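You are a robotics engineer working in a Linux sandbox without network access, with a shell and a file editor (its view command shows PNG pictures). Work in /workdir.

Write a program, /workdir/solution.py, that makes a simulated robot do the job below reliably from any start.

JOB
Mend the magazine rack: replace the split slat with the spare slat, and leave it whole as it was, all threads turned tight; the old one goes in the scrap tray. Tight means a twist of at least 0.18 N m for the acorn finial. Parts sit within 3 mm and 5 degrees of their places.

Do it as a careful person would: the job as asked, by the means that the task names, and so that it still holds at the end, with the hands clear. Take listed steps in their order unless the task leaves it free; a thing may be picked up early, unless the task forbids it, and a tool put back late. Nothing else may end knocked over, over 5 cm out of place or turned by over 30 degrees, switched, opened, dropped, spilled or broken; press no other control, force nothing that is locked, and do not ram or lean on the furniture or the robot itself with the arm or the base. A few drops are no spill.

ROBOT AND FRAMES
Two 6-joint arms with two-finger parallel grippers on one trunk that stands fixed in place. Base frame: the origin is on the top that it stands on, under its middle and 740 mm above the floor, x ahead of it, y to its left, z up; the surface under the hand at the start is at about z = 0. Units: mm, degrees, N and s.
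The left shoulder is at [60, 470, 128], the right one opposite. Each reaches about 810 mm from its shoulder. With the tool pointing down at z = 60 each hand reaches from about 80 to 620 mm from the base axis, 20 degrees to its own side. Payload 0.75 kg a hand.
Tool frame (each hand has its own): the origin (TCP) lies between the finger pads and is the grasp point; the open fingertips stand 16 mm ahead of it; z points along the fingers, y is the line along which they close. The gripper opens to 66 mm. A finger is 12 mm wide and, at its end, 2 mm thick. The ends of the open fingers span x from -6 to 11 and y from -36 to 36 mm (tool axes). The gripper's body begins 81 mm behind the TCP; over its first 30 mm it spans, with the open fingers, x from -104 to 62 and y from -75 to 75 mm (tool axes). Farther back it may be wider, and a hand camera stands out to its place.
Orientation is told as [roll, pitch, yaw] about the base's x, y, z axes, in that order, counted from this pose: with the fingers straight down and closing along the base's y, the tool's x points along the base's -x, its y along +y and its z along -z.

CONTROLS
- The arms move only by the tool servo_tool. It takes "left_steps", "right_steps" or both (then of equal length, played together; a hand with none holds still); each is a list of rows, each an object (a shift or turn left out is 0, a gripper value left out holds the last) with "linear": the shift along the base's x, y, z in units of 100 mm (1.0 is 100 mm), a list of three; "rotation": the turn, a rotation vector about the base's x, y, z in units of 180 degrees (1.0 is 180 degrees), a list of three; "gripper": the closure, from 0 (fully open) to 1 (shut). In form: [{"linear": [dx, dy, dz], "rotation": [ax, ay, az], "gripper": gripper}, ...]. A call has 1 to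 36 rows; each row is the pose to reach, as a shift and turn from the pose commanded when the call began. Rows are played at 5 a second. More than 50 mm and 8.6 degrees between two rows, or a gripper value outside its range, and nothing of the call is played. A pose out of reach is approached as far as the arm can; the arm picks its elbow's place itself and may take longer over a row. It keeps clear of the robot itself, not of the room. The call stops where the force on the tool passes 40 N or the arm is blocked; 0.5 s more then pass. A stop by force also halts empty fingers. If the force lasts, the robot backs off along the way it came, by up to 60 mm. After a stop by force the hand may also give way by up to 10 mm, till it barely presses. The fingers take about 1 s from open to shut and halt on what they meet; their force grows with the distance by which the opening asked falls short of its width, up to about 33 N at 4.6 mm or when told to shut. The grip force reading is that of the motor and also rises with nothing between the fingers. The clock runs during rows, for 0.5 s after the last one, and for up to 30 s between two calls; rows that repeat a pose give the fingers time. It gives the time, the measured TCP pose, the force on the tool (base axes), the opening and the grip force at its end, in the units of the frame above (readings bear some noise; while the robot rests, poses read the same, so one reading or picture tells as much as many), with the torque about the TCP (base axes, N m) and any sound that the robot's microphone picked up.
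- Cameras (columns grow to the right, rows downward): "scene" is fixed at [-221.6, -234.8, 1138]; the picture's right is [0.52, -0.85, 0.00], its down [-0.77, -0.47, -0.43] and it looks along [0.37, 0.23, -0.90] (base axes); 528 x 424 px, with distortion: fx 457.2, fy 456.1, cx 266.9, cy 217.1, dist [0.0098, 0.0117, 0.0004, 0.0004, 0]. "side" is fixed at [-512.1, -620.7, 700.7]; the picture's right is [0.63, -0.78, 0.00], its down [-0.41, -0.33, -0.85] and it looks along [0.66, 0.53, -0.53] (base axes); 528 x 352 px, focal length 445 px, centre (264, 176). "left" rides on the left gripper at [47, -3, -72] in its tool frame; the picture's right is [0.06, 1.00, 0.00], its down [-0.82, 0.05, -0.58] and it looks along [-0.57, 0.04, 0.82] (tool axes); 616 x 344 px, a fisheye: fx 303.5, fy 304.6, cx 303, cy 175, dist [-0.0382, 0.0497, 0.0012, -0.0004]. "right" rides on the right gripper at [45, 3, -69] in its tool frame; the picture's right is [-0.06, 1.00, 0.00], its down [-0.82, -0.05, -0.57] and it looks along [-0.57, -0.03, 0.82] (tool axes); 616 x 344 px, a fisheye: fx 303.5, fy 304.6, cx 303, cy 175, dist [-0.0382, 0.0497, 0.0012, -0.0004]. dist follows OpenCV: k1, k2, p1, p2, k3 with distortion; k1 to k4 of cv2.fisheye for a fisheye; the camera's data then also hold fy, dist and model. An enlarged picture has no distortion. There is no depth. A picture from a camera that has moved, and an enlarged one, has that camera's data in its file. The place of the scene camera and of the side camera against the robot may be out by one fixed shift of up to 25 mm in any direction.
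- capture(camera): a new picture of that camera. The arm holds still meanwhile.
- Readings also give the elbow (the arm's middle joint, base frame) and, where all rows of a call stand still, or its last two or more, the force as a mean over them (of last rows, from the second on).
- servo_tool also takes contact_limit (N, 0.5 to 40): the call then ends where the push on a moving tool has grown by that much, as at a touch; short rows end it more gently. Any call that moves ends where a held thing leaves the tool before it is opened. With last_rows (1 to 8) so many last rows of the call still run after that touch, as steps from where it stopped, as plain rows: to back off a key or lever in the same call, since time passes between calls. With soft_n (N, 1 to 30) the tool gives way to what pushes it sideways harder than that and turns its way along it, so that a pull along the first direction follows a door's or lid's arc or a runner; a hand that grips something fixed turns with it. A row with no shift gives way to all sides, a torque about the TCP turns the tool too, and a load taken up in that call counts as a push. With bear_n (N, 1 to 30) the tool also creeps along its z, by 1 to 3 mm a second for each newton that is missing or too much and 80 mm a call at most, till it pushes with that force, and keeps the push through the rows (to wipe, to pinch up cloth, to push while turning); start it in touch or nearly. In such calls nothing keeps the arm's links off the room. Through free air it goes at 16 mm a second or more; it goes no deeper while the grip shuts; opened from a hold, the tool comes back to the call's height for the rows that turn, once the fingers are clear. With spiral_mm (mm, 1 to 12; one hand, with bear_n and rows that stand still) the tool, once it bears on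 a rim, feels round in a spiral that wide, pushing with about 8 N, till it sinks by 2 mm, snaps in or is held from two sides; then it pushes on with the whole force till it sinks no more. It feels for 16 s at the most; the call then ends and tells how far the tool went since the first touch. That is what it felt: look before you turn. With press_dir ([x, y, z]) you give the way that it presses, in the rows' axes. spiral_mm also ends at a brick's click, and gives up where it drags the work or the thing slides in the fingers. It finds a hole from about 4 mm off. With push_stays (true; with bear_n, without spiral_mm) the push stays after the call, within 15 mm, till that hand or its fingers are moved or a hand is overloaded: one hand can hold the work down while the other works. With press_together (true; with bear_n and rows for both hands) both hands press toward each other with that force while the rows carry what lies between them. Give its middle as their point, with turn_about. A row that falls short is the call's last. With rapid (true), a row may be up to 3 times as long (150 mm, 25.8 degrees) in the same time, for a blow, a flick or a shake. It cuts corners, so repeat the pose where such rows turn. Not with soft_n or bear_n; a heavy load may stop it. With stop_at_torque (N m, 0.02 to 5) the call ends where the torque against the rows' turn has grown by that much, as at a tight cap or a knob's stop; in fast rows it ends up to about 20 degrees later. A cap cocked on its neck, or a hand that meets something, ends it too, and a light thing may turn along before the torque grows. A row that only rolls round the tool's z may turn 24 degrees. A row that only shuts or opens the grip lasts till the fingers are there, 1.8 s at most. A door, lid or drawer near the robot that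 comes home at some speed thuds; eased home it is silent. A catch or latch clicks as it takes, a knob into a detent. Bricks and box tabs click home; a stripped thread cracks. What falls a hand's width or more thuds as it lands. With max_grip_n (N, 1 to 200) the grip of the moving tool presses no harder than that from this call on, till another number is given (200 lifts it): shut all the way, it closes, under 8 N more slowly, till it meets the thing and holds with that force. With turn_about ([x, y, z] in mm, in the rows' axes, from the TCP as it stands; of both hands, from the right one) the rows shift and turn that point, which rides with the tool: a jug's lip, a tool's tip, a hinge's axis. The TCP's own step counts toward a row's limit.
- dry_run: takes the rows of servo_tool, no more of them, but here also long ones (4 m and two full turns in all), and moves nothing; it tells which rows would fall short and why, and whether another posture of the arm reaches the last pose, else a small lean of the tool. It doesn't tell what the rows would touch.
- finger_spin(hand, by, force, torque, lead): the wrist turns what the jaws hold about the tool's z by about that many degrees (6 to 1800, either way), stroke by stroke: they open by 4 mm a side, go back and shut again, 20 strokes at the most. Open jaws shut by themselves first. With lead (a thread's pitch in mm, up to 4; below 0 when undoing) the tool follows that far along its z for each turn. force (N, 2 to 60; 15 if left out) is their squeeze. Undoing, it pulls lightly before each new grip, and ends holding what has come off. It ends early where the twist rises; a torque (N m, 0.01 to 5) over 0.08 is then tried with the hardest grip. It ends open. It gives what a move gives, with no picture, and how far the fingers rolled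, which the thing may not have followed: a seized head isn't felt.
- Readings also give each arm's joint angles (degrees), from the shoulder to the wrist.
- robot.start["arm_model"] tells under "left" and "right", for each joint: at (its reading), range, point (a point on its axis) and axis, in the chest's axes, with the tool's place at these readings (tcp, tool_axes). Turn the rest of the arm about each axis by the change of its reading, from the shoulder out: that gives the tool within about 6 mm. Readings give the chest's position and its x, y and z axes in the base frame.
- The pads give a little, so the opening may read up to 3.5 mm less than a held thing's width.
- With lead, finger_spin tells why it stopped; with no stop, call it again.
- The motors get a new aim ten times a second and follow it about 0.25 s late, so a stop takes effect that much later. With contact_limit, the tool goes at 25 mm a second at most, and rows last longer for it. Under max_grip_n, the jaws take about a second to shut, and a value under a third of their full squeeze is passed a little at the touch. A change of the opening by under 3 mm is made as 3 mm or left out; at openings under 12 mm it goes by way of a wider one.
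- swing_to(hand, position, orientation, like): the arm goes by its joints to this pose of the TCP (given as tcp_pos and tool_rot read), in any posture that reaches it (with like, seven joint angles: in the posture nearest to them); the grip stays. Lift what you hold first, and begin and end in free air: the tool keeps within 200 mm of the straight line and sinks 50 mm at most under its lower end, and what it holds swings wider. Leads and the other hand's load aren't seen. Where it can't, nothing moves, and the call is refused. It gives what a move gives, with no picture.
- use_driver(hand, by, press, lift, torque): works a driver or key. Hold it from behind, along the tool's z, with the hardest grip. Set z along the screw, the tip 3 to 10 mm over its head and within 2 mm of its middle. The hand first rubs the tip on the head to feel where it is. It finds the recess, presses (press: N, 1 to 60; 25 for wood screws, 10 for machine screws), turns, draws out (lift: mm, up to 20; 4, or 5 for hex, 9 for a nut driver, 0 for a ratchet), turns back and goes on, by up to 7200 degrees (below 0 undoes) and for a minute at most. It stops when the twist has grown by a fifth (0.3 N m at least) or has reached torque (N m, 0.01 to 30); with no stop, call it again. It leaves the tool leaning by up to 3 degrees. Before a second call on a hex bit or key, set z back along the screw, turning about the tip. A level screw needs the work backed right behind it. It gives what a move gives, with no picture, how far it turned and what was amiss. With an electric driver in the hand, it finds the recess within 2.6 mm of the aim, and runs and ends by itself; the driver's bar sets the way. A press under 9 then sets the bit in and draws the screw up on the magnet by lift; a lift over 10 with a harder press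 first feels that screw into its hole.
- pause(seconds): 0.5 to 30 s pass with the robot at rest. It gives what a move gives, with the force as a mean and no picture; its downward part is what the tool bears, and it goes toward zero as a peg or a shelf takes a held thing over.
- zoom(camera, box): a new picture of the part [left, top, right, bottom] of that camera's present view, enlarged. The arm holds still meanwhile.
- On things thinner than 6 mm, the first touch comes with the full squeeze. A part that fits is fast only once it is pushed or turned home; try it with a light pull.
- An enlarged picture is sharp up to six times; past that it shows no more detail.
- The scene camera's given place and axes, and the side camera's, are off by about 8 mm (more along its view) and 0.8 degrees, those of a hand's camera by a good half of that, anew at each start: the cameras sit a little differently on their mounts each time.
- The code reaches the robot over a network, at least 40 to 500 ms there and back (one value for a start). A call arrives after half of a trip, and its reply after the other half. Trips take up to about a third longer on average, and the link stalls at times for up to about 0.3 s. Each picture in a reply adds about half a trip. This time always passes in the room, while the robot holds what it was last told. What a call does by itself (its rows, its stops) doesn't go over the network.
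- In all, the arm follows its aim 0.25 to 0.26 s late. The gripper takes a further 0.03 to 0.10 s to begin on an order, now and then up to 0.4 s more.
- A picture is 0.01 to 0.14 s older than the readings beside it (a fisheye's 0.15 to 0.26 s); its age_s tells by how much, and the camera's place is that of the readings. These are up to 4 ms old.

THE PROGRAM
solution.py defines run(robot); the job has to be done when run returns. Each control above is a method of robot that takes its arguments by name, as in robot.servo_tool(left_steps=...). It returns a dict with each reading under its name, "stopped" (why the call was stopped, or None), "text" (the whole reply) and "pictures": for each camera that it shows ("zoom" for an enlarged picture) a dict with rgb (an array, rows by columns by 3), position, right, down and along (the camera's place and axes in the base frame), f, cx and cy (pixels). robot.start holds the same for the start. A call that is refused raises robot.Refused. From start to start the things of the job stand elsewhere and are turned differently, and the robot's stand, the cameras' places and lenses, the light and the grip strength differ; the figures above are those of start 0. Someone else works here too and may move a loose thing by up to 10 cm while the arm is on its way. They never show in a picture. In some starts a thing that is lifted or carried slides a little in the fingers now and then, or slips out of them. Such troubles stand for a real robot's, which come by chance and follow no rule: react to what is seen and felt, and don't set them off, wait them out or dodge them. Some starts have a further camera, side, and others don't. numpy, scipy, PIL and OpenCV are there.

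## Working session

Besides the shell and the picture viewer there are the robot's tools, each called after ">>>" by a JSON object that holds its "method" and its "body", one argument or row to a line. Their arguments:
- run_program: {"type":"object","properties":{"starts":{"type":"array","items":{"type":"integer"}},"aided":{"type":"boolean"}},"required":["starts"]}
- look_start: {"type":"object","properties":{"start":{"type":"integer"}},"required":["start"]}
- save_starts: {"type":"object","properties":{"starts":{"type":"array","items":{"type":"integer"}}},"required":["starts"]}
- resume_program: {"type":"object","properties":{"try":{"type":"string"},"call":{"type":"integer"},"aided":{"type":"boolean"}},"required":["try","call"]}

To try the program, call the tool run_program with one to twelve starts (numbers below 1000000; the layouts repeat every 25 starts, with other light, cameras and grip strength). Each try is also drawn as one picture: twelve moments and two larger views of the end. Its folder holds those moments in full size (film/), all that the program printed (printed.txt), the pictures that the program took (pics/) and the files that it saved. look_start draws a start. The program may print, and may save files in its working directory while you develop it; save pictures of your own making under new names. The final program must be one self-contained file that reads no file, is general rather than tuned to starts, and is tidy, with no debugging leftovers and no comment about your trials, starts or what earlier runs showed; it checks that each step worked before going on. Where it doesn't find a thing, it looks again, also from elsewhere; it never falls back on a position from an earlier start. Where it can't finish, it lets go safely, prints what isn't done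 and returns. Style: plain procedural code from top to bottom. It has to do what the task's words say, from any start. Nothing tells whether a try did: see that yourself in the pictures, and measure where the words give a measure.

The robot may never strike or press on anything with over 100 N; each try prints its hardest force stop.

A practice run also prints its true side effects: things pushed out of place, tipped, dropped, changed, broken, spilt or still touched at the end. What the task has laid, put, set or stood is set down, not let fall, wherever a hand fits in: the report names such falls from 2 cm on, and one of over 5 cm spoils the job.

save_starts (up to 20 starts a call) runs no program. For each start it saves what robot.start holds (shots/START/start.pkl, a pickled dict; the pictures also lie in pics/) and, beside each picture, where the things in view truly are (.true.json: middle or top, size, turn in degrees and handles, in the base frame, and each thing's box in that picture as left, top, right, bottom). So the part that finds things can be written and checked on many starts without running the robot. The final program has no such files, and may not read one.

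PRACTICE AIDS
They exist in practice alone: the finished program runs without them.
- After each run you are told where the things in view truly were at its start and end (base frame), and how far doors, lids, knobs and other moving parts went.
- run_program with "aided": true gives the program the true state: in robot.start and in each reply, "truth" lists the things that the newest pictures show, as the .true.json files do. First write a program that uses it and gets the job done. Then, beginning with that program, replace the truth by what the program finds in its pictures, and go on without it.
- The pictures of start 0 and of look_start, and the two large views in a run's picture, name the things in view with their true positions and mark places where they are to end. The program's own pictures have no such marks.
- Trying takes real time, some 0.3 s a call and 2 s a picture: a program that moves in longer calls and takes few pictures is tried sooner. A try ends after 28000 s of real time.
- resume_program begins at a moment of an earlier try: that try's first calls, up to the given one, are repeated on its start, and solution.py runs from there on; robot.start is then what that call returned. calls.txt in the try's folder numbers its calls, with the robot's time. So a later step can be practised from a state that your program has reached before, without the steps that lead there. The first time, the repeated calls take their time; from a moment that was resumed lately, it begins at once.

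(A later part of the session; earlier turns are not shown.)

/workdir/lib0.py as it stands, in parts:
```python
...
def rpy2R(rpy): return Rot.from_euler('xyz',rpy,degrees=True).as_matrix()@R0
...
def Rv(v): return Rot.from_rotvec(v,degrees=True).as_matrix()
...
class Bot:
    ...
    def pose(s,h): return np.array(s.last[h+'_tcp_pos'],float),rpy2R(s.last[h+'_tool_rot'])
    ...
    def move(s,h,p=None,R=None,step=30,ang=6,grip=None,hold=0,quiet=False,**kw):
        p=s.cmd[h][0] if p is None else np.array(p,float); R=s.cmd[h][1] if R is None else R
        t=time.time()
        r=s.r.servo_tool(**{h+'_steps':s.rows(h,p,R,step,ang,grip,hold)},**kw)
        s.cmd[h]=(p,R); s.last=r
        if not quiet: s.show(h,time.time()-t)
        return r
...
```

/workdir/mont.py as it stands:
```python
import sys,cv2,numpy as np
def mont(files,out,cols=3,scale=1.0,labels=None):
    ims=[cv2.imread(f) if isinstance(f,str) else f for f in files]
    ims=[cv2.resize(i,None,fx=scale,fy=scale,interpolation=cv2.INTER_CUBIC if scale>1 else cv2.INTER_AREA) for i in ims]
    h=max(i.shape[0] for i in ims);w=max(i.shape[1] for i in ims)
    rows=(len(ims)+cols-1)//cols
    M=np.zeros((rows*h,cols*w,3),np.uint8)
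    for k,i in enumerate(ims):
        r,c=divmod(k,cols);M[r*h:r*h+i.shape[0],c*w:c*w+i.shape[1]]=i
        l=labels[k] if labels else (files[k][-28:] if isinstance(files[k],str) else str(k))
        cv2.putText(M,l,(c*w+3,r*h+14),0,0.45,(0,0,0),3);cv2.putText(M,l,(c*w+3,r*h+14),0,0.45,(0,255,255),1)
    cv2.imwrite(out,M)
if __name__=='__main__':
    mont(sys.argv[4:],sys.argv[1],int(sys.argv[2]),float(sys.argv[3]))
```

>>> {"method": "run_program", "body": {
  "starts": [0]
}}

```text
start 0: the program ran to its end; ended at 66 s after 302 calls; force stops 0; side effects: none; picture: runs/005_start0/film.png
truly, at the start (base frame, mm): ash slat middle [78.0, -50.0, 56.0], turned -90.0 degrees; ash slat middle [78.0, -50.0, 81.0], turned -90.0 degrees; spare slat middle [106.0, -298.0, 12.0], turned -3.0 degrees; ash slat middle [78.0, -50.0, 131.0], turned -90.0 degrees; ash slat middle [78.0, -50.0, 156.0], turned -90.0 degrees; ash slat middle [78.0, -50.0, 181.0], turned -90.0 degrees; top rail middle [78.0, -50.0, 204.0], turned -90.0 degrees; acorn finial middle [78.0, 86.0, 231.0], turned -90.0 degrees; acorn finial middle [78.0, -186.0, 231.0], turned -90.0 degrees; split slat middle [78.0, -50.0, 106.0], turned -90.0 degrees; scrap top [130.0, 260.0, 4.0], turned -90.0 degrees; leaflet middle [432.0, -390.0, 133.0], turned -105.0 degrees; magazine rack middle [141.0, -50.0, 125.0], turned -90.0 degrees; carpenter pencil middle [539.0, 457.0, 4.0], turned -84.0 degrees; scrap tray middle [130.0, 260.0, 18.0], turned -90.0 degrees
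truly, at the end (base frame, mm): ash slat middle [78.0, -50.0, 56.0], turned -90.0 degrees; ash slat middle [78.0, -50.0, 81.0], turned -90.0 degrees; spare slat middle [106.0, -298.0, 12.0], turned -3.0 degrees; ash slat middle [78.0, -50.0, 131.0], turned -90.0 degrees; ash slat middle [78.0, -50.0, 156.0], turned -90.0 degrees; ash slat middle [78.0, -50.0, 181.0], turned -90.0 degrees; top rail middle [78.0, -50.0, 204.0], turned -90.0 degrees; acorn finial middle [78.0, 86.0, 231.0], turned -90.0 degrees; acorn finial middle [78.0, -186.0, 231.0], turned -90.0 degrees; split slat middle [78.0, -50.0, 106.0], turned -90.0 degrees; scrap top [130.0, 260.0, 4.0], turned -90.0 degrees; magazine rack middle [141.0, -50.0, 125.0], turned -90.0 degrees; scrap tray middle [130.0, 260.0, 18.0], turned -90.0 degrees; leaflet middle [432.0, -390.0, 133.0], turned -105.0 degrees
5', '130', '140', '150', '160', '170']
   z 270 ['115', '130', '140', '150', '160', '170']
   z 330 ['115', '130', '140', '150', '160', 'X*']
right lean10 [-236, -186, -140, -100, -50, 0]
   z 110 ['80', '90', '100', '110', '120', '135']
   z 180 ['80', '90', '100', '110', '120', '135']
   z 230 ['80', '90', '100', '110', '120', '135']
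   z 270 ['80', '90', '100', '110', '120', '135']
   z 330 ['80', '90', '100', '110', 'X*', 'X*']
right pitch20 [-236, -186, -140, -100, -50, 0]
   z 110 ['95', '110', '120', '130', '140', '150']
   z 180 ['95', '110', '120', '130', '140', '150']
   z 230 ['95', '110', '120', '130', '140', '155']
   z 270 ['95', '110', '120', '130', '140', '155']
   z 330 ['95', '110', '120', '130', '140', '155']
right pitch40 [-236, -186, -140, -100, -50, 0]
   z 110 ['85', '95', '105', '115', '125', '140']
   z 180 ['85', '95', '105', '115', '125', '140']
   z 230 ['85', '95', '105', '115', '125', '140']
   z 270 ['85', '95', '105', '115', '125', '140']
   z 330 ['85', '95', '105', '115', '125', '140']
left nat [150, 86, 36, 0, -50, -100]
   z 110 ['135', '150', '160', '170', '175', 'X*']
   z 180 ['135', '150', '160', '170', '175', 'X*']
   z 230 ['135', '150', '160', '170', 'X*', 'X*']
   z 270 ['135', '150', '160', '170', 'X*', 'X*']
   z 330 ['135', '150', '160', 'X*', 'X*', 'X*']
left yaw0 [150, 86, 36, 0, -50, -100]
   z 110 ['135', '155', '165', '175', '175', 'X*']
   z 180 ['135', '155', '165', '175', '175', 'X*']
   z 230 ['135', '155', '165', '175', 'X*', 'X*']
   z 270 ['135', '155', '165', '175', 'X*', 'X*']
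   z 330 ['135', '155', 'X*', 'X*', 'X*', 'X*']
left lean10 [150, 86, 36, 0, -50, -100]
   z 110 ['100', '115', '125', '135', '145', 'X*']
   z 180 ['100', '115', '125', '135', '150', 'X*']
   z 230 ['100', '115', '125', '135', 'X*', 'X*']
   z 270 ['100', '115', '125', '135', 'X*', 'X*']
   z 330 ['100', '115', 'X*', 'X*', 'X*', 'X*']
left pitch20 [150, 86, 36, 0, -50, -100]
   z 110 ['120', '135', '145', '155', '165', '175']
   z 180 ['120', '135', '145', '155', '165', '175']
   z 230 ['120', '135', '145', '155', '165', '175']
   z 270 ['120', '135', '145', '155', '165', 'X*']
   z 330 ['120', '135', '145', '155', 'X*', 'X*']
left pitch40 [150, 86, 36, 0, -50, -100]
   z 110 ['105', '120', '130', '140', '150', '165']
   z 180 ['105', '120', '130', '140', '150', '165']
   z 230 ['105', '120', '130', '140', '150', '165']
   z 270 ['105', '120', '130', '140', '150', '165']
   z 330 ['105', '120', '130', '140', '150', '165']
```

```bash
cd /workdir; cut -c1-400 runs/005_start0/printed.txt
```

```text
r t 3.0 cmd [ 230. -250.  350.] err [-1.5 -1.1  1.8] [ 0.21  0.56 -0.3 ] F [-1.7, -2.0, -1.4] T [0.2, -0.05, 0.03] o 66.1 0.1 st None rt 1.3 []
l t 6.1 cmd [230. 250. 350.] err [-1.1  3.  -1.7] [0.2  0.61 0.5 ] F [-4.4, 5.4, -7.2] T [0.26, 0.08, 0.07] o 66.1 0.0 st None rt 1.4 []
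right nat [-236, -186, -140, -100, -50, 0]
dict_keys(['stopped', 'text', 'right hand would fall short', 'pictures']) right hand would fall short: row 14, 15, 16, 17, 18, 19, 20, 21, 22, 23, 24, 25, 26, 27, 28, 29, 30, 31 (row 14: the arm would meet the robot's body; short by 3.0 mm and 0.0 degrees; no clear posture reaches the last pose from here; it does with the tool turned by [0.0, 30.0, 0.0] degrees about the base axes) 0.5381617546081
   z 110 ['115', '125', '135', '145', '155', '170']
   z 180 ['110', '125', '135', '145', '155', '170']
   z 230 ['115', '125', '135', '145', '155', '170']
   z 270 ['115', '125', '135', '145', '155', '170']
   z 330 ['115', '125', '135', '145', '155', 'X*']
right yaw0 [-236, -186, -140, -100, -50, 0]
   z 110 ['115', '130', '140', '150', '160', '170']
   z 180 ['115', '130', '140', '150', '160', '170']
   z 230 ['115', '130', '140', '150', '160', '170']
   z 270 ['115', '130', '140', '150', '160', '170']
   z 330 ['115', '130', '140', '150', '160', 'X*']
right lean10 [-236, -186, -140, -100, -50, 0]
   z 110 ['80', '90', '100', '110', '120', '135']
   z 180 ['80', '90', '100', '110', '120', '135']
   z 230 ['80', '90', '100', '110', '120', '135']
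   z 270 ['80', '90', '100', '110', '120', '135']
   z 330 ['80', '90', '100', '110', 'X*', 'X*']
right pitch20 [-236, -186, -140, -100, -50, 0]
   z 110 ['95', '110', '120', '130', '140', '150']
   z 180 ['95', '110', '120', '130', '140', '150']
   z 230 ['95', '110', '120', '130', '140', '155']
   z 270 ['95', '110', '120', '130', '140', '155']
   z 330 ['95', '110', '120', '130', '140', '155']
right pitch40 [-236, -186, -140, -100, -50, 0]
   z 110 ['85', '95', '105', '115', '125', '140']
   z 180 ['85', '95', '105', '115', '125', '140']
   z 230 ['85', '95', '105', '115', '125', '140']
   z 270 ['85', '95', '105', '115', '125', '140']
   z 330 ['85', '95', '105', '115', '125', '140']
left nat [150, 86, 36, 0, -50, -100]
   z 110 ['135', '150', '160', '170', '175', 'X*']
   z 180 ['135', '150', '160', '170', '175', 'X*']
   z 230 ['135', '150', '160', '170', 'X*', 'X*']
   z 270 ['135', '150', '160', '170', 'X*', 'X*']
   z 330 ['135', '150', '160', 'X*', 'X*', 'X*']
left yaw0 [150, 86, 36, 0, -50, -100]
   z 110 ['135', '155', '165', '175', '175', 'X*']
   z 180 ['135', '155', '165', '175', '175', 'X*']
   z 230 ['135', '155', '165', '175', 'X*', 'X*']
   z 270 ['135', '155', '165', '175', 'X*', 'X*']
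   z 330 ['135', '155', 'X*', 'X*', 'X*', 'X*']
left lean10 [150, 86, 36, 0, -50, -100]
   z 110 ['100', '115', '125', '135', '145', 'X*']
   z 180 ['100', '115', '125', '135', '150', 'X*']
   z 230 ['100', '115', '125', '135', 'X*', 'X*']
   z 270 ['100', '115', '125', '135', 'X*', 'X*']
   z 330 ['100', '115', 'X*', 'X*', 'X*', 'X*']
left pitch20 [150, 86, 36, 0, -50, -100]
   z 110 ['120', '135', '145', '155', '165', '175']
   z 180 ['120', '135', '145', '155', '165', '175']
   z 230 ['120', '135', '145', '155', '165', '175']
   z 270 ['120', '135', '145', '155', '165', 'X*']
   z 330 ['120', '135', '145', '155', 'X*', 'X*']
left pitch40 [150, 86, 36, 0, -50, -100]
   z 110 ['105', '120', '130', '140', '150', '165']
   z 180 ['105', '120', '130', '140', '150', '165']
   z 230 ['105', '120', '130', '140', '150', '165']
   z 270 ['105', '120', '130', '140', '150', '165']
   z 330 ['105', '120', '130', '140', '150', '165']
```

```bash
cd /workdir
cat > solution.py <<'E'
import sys; sys.path.insert(0,'/workdir')
from lib0 import *
def run(robot):
    b=Bot(robot)
    def snap(h):
        robot.capture(camera=h)
        robot.zoom(camera=h,box=[150,0,460,310])
    b.move('right',[180,-260,380],rpy2R([0,0,80]))
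    b.move('right',[150,-260,300],rpy2R([0,0,90]),hold=2); snap('right')
    b.move('right',[170,-140,300],rpy2R([0,0,90]),hold=2); snap('right')
    b.move('right',[160,-290,260],Rv([25,0,0])@rpy2R([0,0,90]),hold=2); snap('right')
    b.move('left',[200,250,380],rpy2R([0,0,-80]))
    b.move('left',[160,170,300],rpy2R([0,0,-90]),hold=2); snap('left')
    b.move('left',[160,190,200],Rv([-30,0,0])@rpy2R([0,0,-90]),hold=2); snap('left')
    b.move('left',[280,150,300],rpy2R([0,0,-130]),hold=2); snap('left')
    b.move('left',[280,250,330],rpy2R([0,0,-90]),hold=2)
    b.move('right',[205,-200,330],rpy2R([0,0,90]),hold=2)
    b.move('right',[205,-60,290],rpy2R([0,0,90]),hold=2); snap('right')
    b.move('right',[205,-60,208],step=10,hold=2,contact_limit=15); snap('right')
    b.move('right',grip=1,hold=5); snap('right')
    for k in range(4):
        b.move('right',b.cmd['right'][0]+[10,0,0],step=3,hold=2)
        r=robot.capture(camera='side')
        print([t for t in r['truth'] if t['name']=='magazine rack'])
    b.move('right',grip=0,hold=5)
    b.move('right',b.cmd['right'][0]+[0,0,80],step=10,hold=2)
E
```

```text
(no output)
```

>>> {"method": "run_program", "body": {
  "starts": [0],
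  "aided": true
}}

```text
start 0: the program ran to its end; ended at 50 s after 41 calls; force stops 0; side effects: none; picture: runs/006_start0/film.png
truly, at the start (base frame, mm): ash slat middle [78.0, -50.0, 56.0], turned -90.0 degrees; ash slat middle [78.0, -50.0, 81.0], turned -90.0 degrees; spare slat middle [106.0, -298.0, 12.0], turned -3.0 degrees; ash slat middle [78.0, -50.0, 131.0], turned -90.0 degrees; ash slat middle [78.0, -50.0, 156.0], turned -90.0 degrees; ash slat middle [78.0, -50.0, 181.0], turned -90.0 degrees; top rail middle [78.0, -50.0, 204.0], turned -90.0 degrees; acorn finial middle [78.0, 86.0, 231.0], turned -90.0 degrees; acorn finial middle [78.0, -186.0, 231.0], turned -90.0 degrees; split slat middle [78.0, -50.0, 106.0], turned -90.0 degrees; scrap top [130.0, 260.0, 4.0], turned -90.0 degrees; leaflet middle [432.0, -390.0, 133.0], turned -105.0 degrees; magazine rack middle [141.0, -50.0, 125.0], turned -90.0 degrees; carpenter pencil middle [539.0, 457.0, 4.0], turned -84.0 degrees; scrap tray middle [130.0, 260.0, 18.0], turned -90.0 degrees
truly, at the end (base frame, mm): ash slat middle [78.0, -50.0, 56.0], turned -90.0 degrees; ash slat middle [78.0, -50.0, 81.0], turned -90.0 degrees; spare slat middle [106.0, -298.0, 12.0], turned -3.0 degrees; ash slat middle [78.0, -50.0, 131.0], turned -90.0 degrees; ash slat middle [78.0, -50.0, 156.0], turned -90.0 degrees; ash slat middle [78.0, -50.0, 181.0], turned -90.0 degrees; top rail middle [78.0, -50.0, 204.0], turned -90.0 degrees; acorn finial middle [78.0, 86.0, 231.0], turned -90.0 degrees; acorn finial middle [78.0, -186.0, 231.0], turned -90.0 degrees; split slat middle [78.0, -50.0, 106.0], turned -90.0 degrees; scrap top [130.0, 260.0, 4.0], turned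 -90.0 degrees; magazine rack middle [141.0, -50.0, 125.0], turned -90.0 degrees; scrap tray middle [130.0, 260.0, 18.0], turned -90.0 degrees; leaflet middle [432.0, -390.0, 133.0], turned -105.0 degrees
F [3.7, -6.4, 3.9] T [0.34, 0.11, -0.06] o 66.1 0.0 st None rt 0.9 []
l t 23.1 cmd [280. 150. 300.] err [-1.7  0.1 -3.1] [0.04 1.14 0.19] F [-7.2, 9.2, -8.9] T [-0.31, -0.13, -0.01] o 66.1 0.1 st None rt 1.2 []
l t 26.2 cmd [280. 250. 330.] err [ 2.4 -2.8 -4.8] [ 0.   0.7 -0.3] F [6.9, -6.9, 4.6] T [-0.19, -0.32, 0.01] o 66.1 0.1 st None rt 1.0 []
r t 28.3 cmd [ 205. -200.  330.] err [-1.2 -0.3 -1.8] [0.  1.1 0. ] F [-3.4, -7.5, -7.2] T [0.3, -0.08, 0.05] o 66.1 0.1 st None rt 0.8 []
r t 30.3 cmd [205. -60. 290.] err [-1.2  0.4 -2.4] [-0.2  1.   0.1] F [-4.1, -11.8, -8.1] T [0.24, 0.03, 0.01] o 66.1 0.0 st None rt 1.0 []
r t 32.5 cmd [205. -60. 208.] err [ 0.   2.2 57.9] [-1.3   1.3  -0.01] F [-2.6, -4.6, -5.8] T [0.24, -0.21, -0.07] o 66.1 0.0 st stopped in row 3 (right hand): the force on the tool changed by as much as was asked; the commanded pose now lies on the row's line, as far along as the tool got rt 0.7 []
r t 35.8 cmd [205. -60. 208.] err [ 0.6  2.8 56.8] [-1.2   1.2  -0.01] F [5.2, 14.6, 7.7] T [-0.24, -0.01, -0.01] o 0.0 25.8 st None rt 1.0 []
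r t 38.3 cmd [215. -60. 208.] err [-2.3  0.2 61. ] [-0.8   0.9  -0.01] F [-2.6, -6.6, -6.0] T [0.25, 0.01, 0.0] o 0.0 26.0 st None rt 0.7 []
[{'name': 'magazine rack', 'centre': [141.0, -50.0, 125.0], 'size': [312.0, 154.0, 250.0], 'yaw': -90.0, 'tilt': 0, 'foot_top_z': [0.0, 250.0]}]
r t 40.5 cmd [225. -60. 208.] err [-2.3 -0.1 63.5] [-0.4  0.8 -0. ] F [-5.4, -11.3, -7.3] T [0.24, -0.08, 0.06] o 0.0 25.6 st None rt 0.7 []
[{'name': 'magazine rack', 'centre': [141.0, -50.0, 125.0], 'size': [312.0, 154.0, 250.0], 'yaw': -90.0, 'tilt': 0, 'foot_top_z': [0.0, 250.0]}]
r t 42.6 cmd [235. -60. 208.] err [-2.6 -0.7 63.5] [-0.4  0.8 -0. ] F [-4.3, -10.5, -7.2] T [0.21, -0.05, -0.01] o 0.0 26.2 st None rt 0.7 []
[{'name': 'magazine rack', 'centre': [141.0, -50.0, 125.0], 'size': [312.0, 154.0, 250.0], 'yaw': -90.0, 'tilt': 0, 'foot_top_z': [0.0, 250.0]}]
r t 44.8 cmd [245. -60. 208.] err [-1.8  0.  63.1] [-0.4  0.8 -0. ] F [-6.3, -12.9, -7.9] T [0.16, -0.05, -0.04] o 0.0 25.6 st None rt 0.7 []
[{'name': 'magazine rack', 'centre': [141.0, -50.0, 125.0], 'size': [312.0, 154.0, 250.0], 'yaw': -90.0, 'tilt': 0, 'foot_top_z': [0.0, 250.0]}]
r t 47.8 cmd [245. -60. 208.] err [-1.  0. 64.] [-0.5  0.8 -0.1] F [-5.3, -12.4, -7.2] T [0.19, -0.15, -0.06] o 66.1 0.0 st None rt 0.9 []
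r t 49.8 cmd [245. -60. 288.] err [-1.6  0.7 39.1] [-0.   0.7  0.1] F [-5.9, -12.4, -9.5] T [0.19, -0.19, -0.06] o 66.1 0.1 st None rt 1.0 []
```

```bash
cd /workdir; python3 mont.py v/a.png 3 1 $(ls runs/006_start0/pics/*_{right,left}.png | grep -v 000_| sort)
```

```text
(no output)
```

View /workdir/v/a.png

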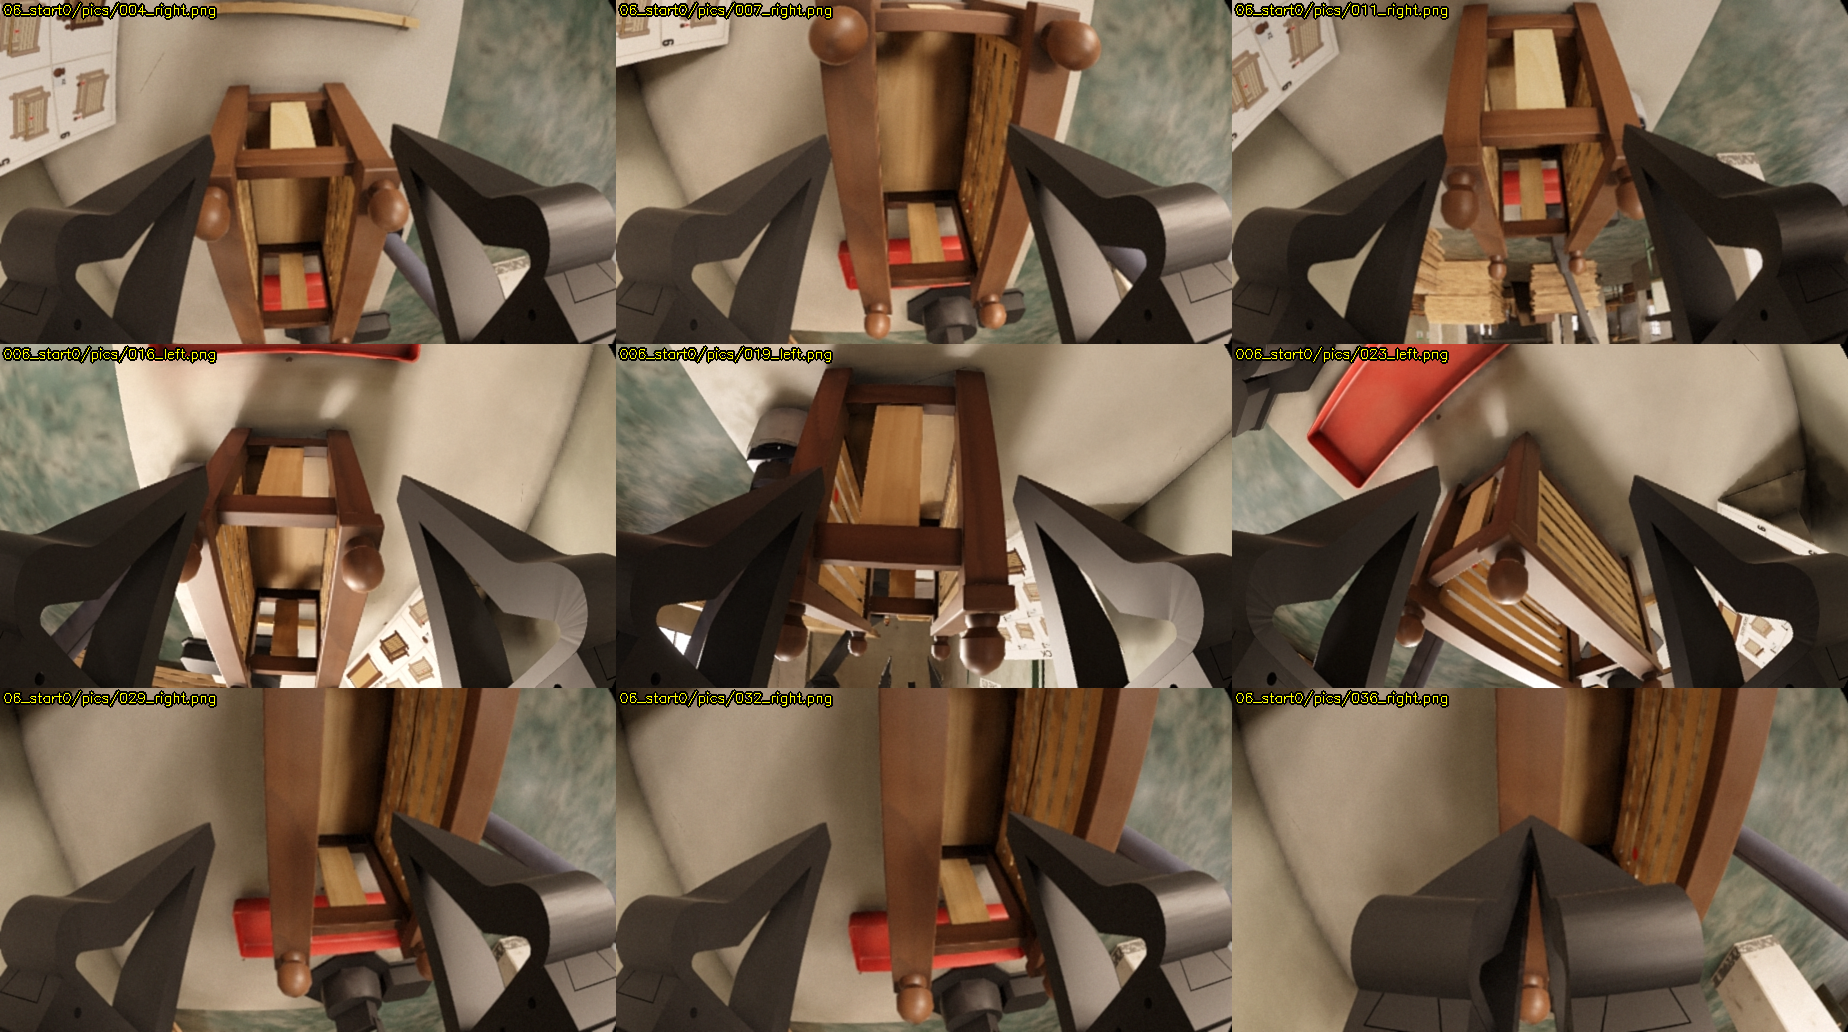

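```bash
cd /workdir; cat > solution.py <<'E'
import sys; sys.path.insert(0,'/workdir')
from lib0 import *
def run(robot):
    b=Bot(robot)
    b.move('right',[205,-200,330],rpy2R([0,0,90]),hold=2,quiet=True)
    b.move('right',[203,-50,290],rpy2R([0,0,90]),hold=2,quiet=True)
    b.move('right',[203,-50,206],step=10,hold=2); robot.capture(camera='right')
    b.move('right',grip=1,hold=5); robot.capture(camera='right')
    for k in range(5):
        b.move('right',b.cmd['right'][0]+[10,0,0],step=3,hold=2)
        r=robot.capture(camera='side')
        print([(t['centre'],t['yaw'],t['tilt']) for t in r['truth'] if t['name']=='magazine rack'])
    b.move('right',grip=0,hold=5)
    b.move('right',b.cmd['right'][0]+[0,0,80],step=10,hold=2)
E
```

```text
(no output)
```

>>> {"method": "run_program", "body": {
  "starts": [0],
  "aided": true
}}

```text
start 0: the program ran to its end; ended at 29 s after 18 calls; force stops 0; side effects: none; picture: runs/007_start0/film.png
truly, at the start (base frame, mm): ash slat middle [78.0, -50.0, 56.0], turned -90.0 degrees; ash slat middle [78.0, -50.0, 81.0], turned -90.0 degrees; spare slat middle [106.0, -298.0, 12.0], turned -3.0 degrees; ash slat middle [78.0, -50.0, 131.0], turned -90.0 degrees; ash slat middle [78.0, -50.0, 156.0], turned -90.0 degrees; ash slat middle [78.0, -50.0, 181.0], turned -90.0 degrees; top rail middle [78.0, -50.0, 204.0], turned -90.0 degrees; acorn finial middle [78.0, 86.0, 231.0], turned -90.0 degrees; acorn finial middle [78.0, -186.0, 231.0], turned -90.0 degrees; split slat middle [78.0, -50.0, 106.0], turned -90.0 degrees; scrap top [130.0, 260.0, 4.0], turned -90.0 degrees; leaflet middle [432.0, -390.0, 133.0], turned -105.0 degrees; magazine rack middle [141.0, -50.0, 125.0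], turned -90.0 degrees; carpenter pencil middle [539.0, 457.0, 4.0], turned -84.0 degrees; scrap tray middle [130.0, 260.0, 18.0], turned -90.0 degrees
truly, at the end (base frame, mm): ash slat middle [121.0, -60.0, 56.0], turned -85.0 degrees; ash slat middle [121.0, -60.0, 81.0], turned -85.0 degrees; spare slat middle [106.0, -298.0, 12.0], turned -3.0 degrees; ash slat middle [121.0, -60.0, 131.0], turned -85.0 degrees; ash slat middle [121.0, -60.0, 156.0], turned -85.0 degrees; ash slat middle [121.0, -60.0, 181.0], turned -85.0 degrees; top rail middle [121.0, -60.0, 204.0], turned -85.0 degrees; acorn finial middle [110.0, 76.0, 231.0], turned -85.0 degrees; acorn finial middle [132.0, -196.0, 231.0], turned -85.0 degrees; split slat middle [121.0, -60.0, 106.0], turned -85.0 degrees; scrap top [130.0, 260.0, 4.0], turned -90.0 degrees; magazine rack middle [184.0, -55.0, 125.0], turned -85.0 degrees; leaflet middle [432.0, -390.0, 133.0], turned -105.0 degrees; carpenter pencil middle [539.0, 457.0, 4.0], turned -84.0 degrees; scrap tray middle [130.0, 260.0, 18.0], turned -90.0 degrees
r t 9.4 cmd [203. -50. 206.] err [  0.5  -0.4 -10. ] [-1.5   1.1  -0.31] F [4.8, 13.5, 4.5] T [-0.28, 0.07, -0.02] o 66.1 0.0 st None rt 1.5 []
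r t 12.2 cmd [203. -50. 206.] err [ -1.   -0.4 -10.7] [-1.18  1.12 -1.71] F [1.8, 7.5, 0.1] T [-0.08, 0.09, -0.35] o 29.4 33.5 st None rt 2.2 []
r t 14.6 cmd [213. -50. 206.] err [ -4.6  -2.3 -10.5] [-1.39  1.11 -0.91] F [-5.3, -12.6, -8.2] T [0.38, -0.18, -0.2] o 29.0 32.8 st None rt 2.4 []
[([147.0, -54.0, 125.0], -88.0, 0)]
r t 16.8 cmd [223. -50. 206.] err [ -6.6  -1.  -10.5] [-1.41  1.09  0.59] F [-6.2, -13.9, -7.5] T [0.37, -0.33, 0.04] o 29.0 32.4 st None rt 2.4 []
[([155.0, -55.0, 125.0], -86.0, 0)]
r t 19.0 cmd [233. -50. 206.] err [ -6.9  -1.  -10.4] [-1.51  1.09  0.89] F [-6.7, -14.3, -7.5] T [0.3, -0.34, 0.09] o 29.0 33.4 st None rt 2.8 []
[([165.0, -55.0, 125.0], -85.0, 0)]
r t 21.2 cmd [243. -50. 206.] err [ -7.2  -0.8 -10.4] [-1.41  1.09  0.89] F [-7.5, -15.0, -8.1] T [0.27, -0.39, 0.05] o 29.0 33.0 st None rt 2.5 []
[([174.0, -55.0, 125.0], -85.0, 0)]
r t 23.4 cmd [253. -50. 206.] err [ -7.4  -0.7 -10.5] [-1.41  1.19  0.79] F [-8.9, -14.0, -7.2] T [0.3, -0.42, 0.07] o 29.0 33.6 st None rt 2.4 []
[([184.0, -55.0, 125.0], -85.0, 0)]
r t 25.9 cmd [253. -50. 206.] err [-2.1 -1.4 -7.7] [-0.9   1.1  -0.01] F [-0.5, 2.1, 0.1] T [-0.17, 0.14, 0.03] o 65.8 0.1 st None rt 1.3 []
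r t 28.6 cmd [253. -50. 286.] err [-1.2  0.6 -3. ] [-0.2  0.8  0.1] F [-5.5, -14.5, -10.3] T [0.23, -0.08, -0.02] o 65.8 0.0 st None rt 1.5 []
```

```bash
cd /workdir
cat > dev.py <<'E'
import json,cv2,numpy as np,glob
from mont import mont
def load(f):
    f=f.replace('.png','')
    d=json.load(open(f+'.json'))
    p={k:(np.array(v,float) if isinstance(v,list) else v) for k,v in d.items()}
    p['rgb']=cv2.imread(f+'.png')[:,:,::-1].copy()
    return p
E
ls runs/006_start0/pics/*zoom.png; python3 mont.py v/a.png 3 1 $(ls runs/006_start0/pics/*zoom.png | head -6)
```

```text
runs/006_start0/pics/005_zoom.png
runs/006_start0/pics/008_zoom.png
runs/006_start0/pics/012_zoom.png
runs/006_start0/pics/017_zoom.png
runs/006_start0/pics/020_zoom.png
runs/006_start0/pics/024_zoom.png
runs/006_start0/pics/030_zoom.png
runs/006_start0/pics/033_zoom.png
runs/006_start0/pics/037_zoom.png
```

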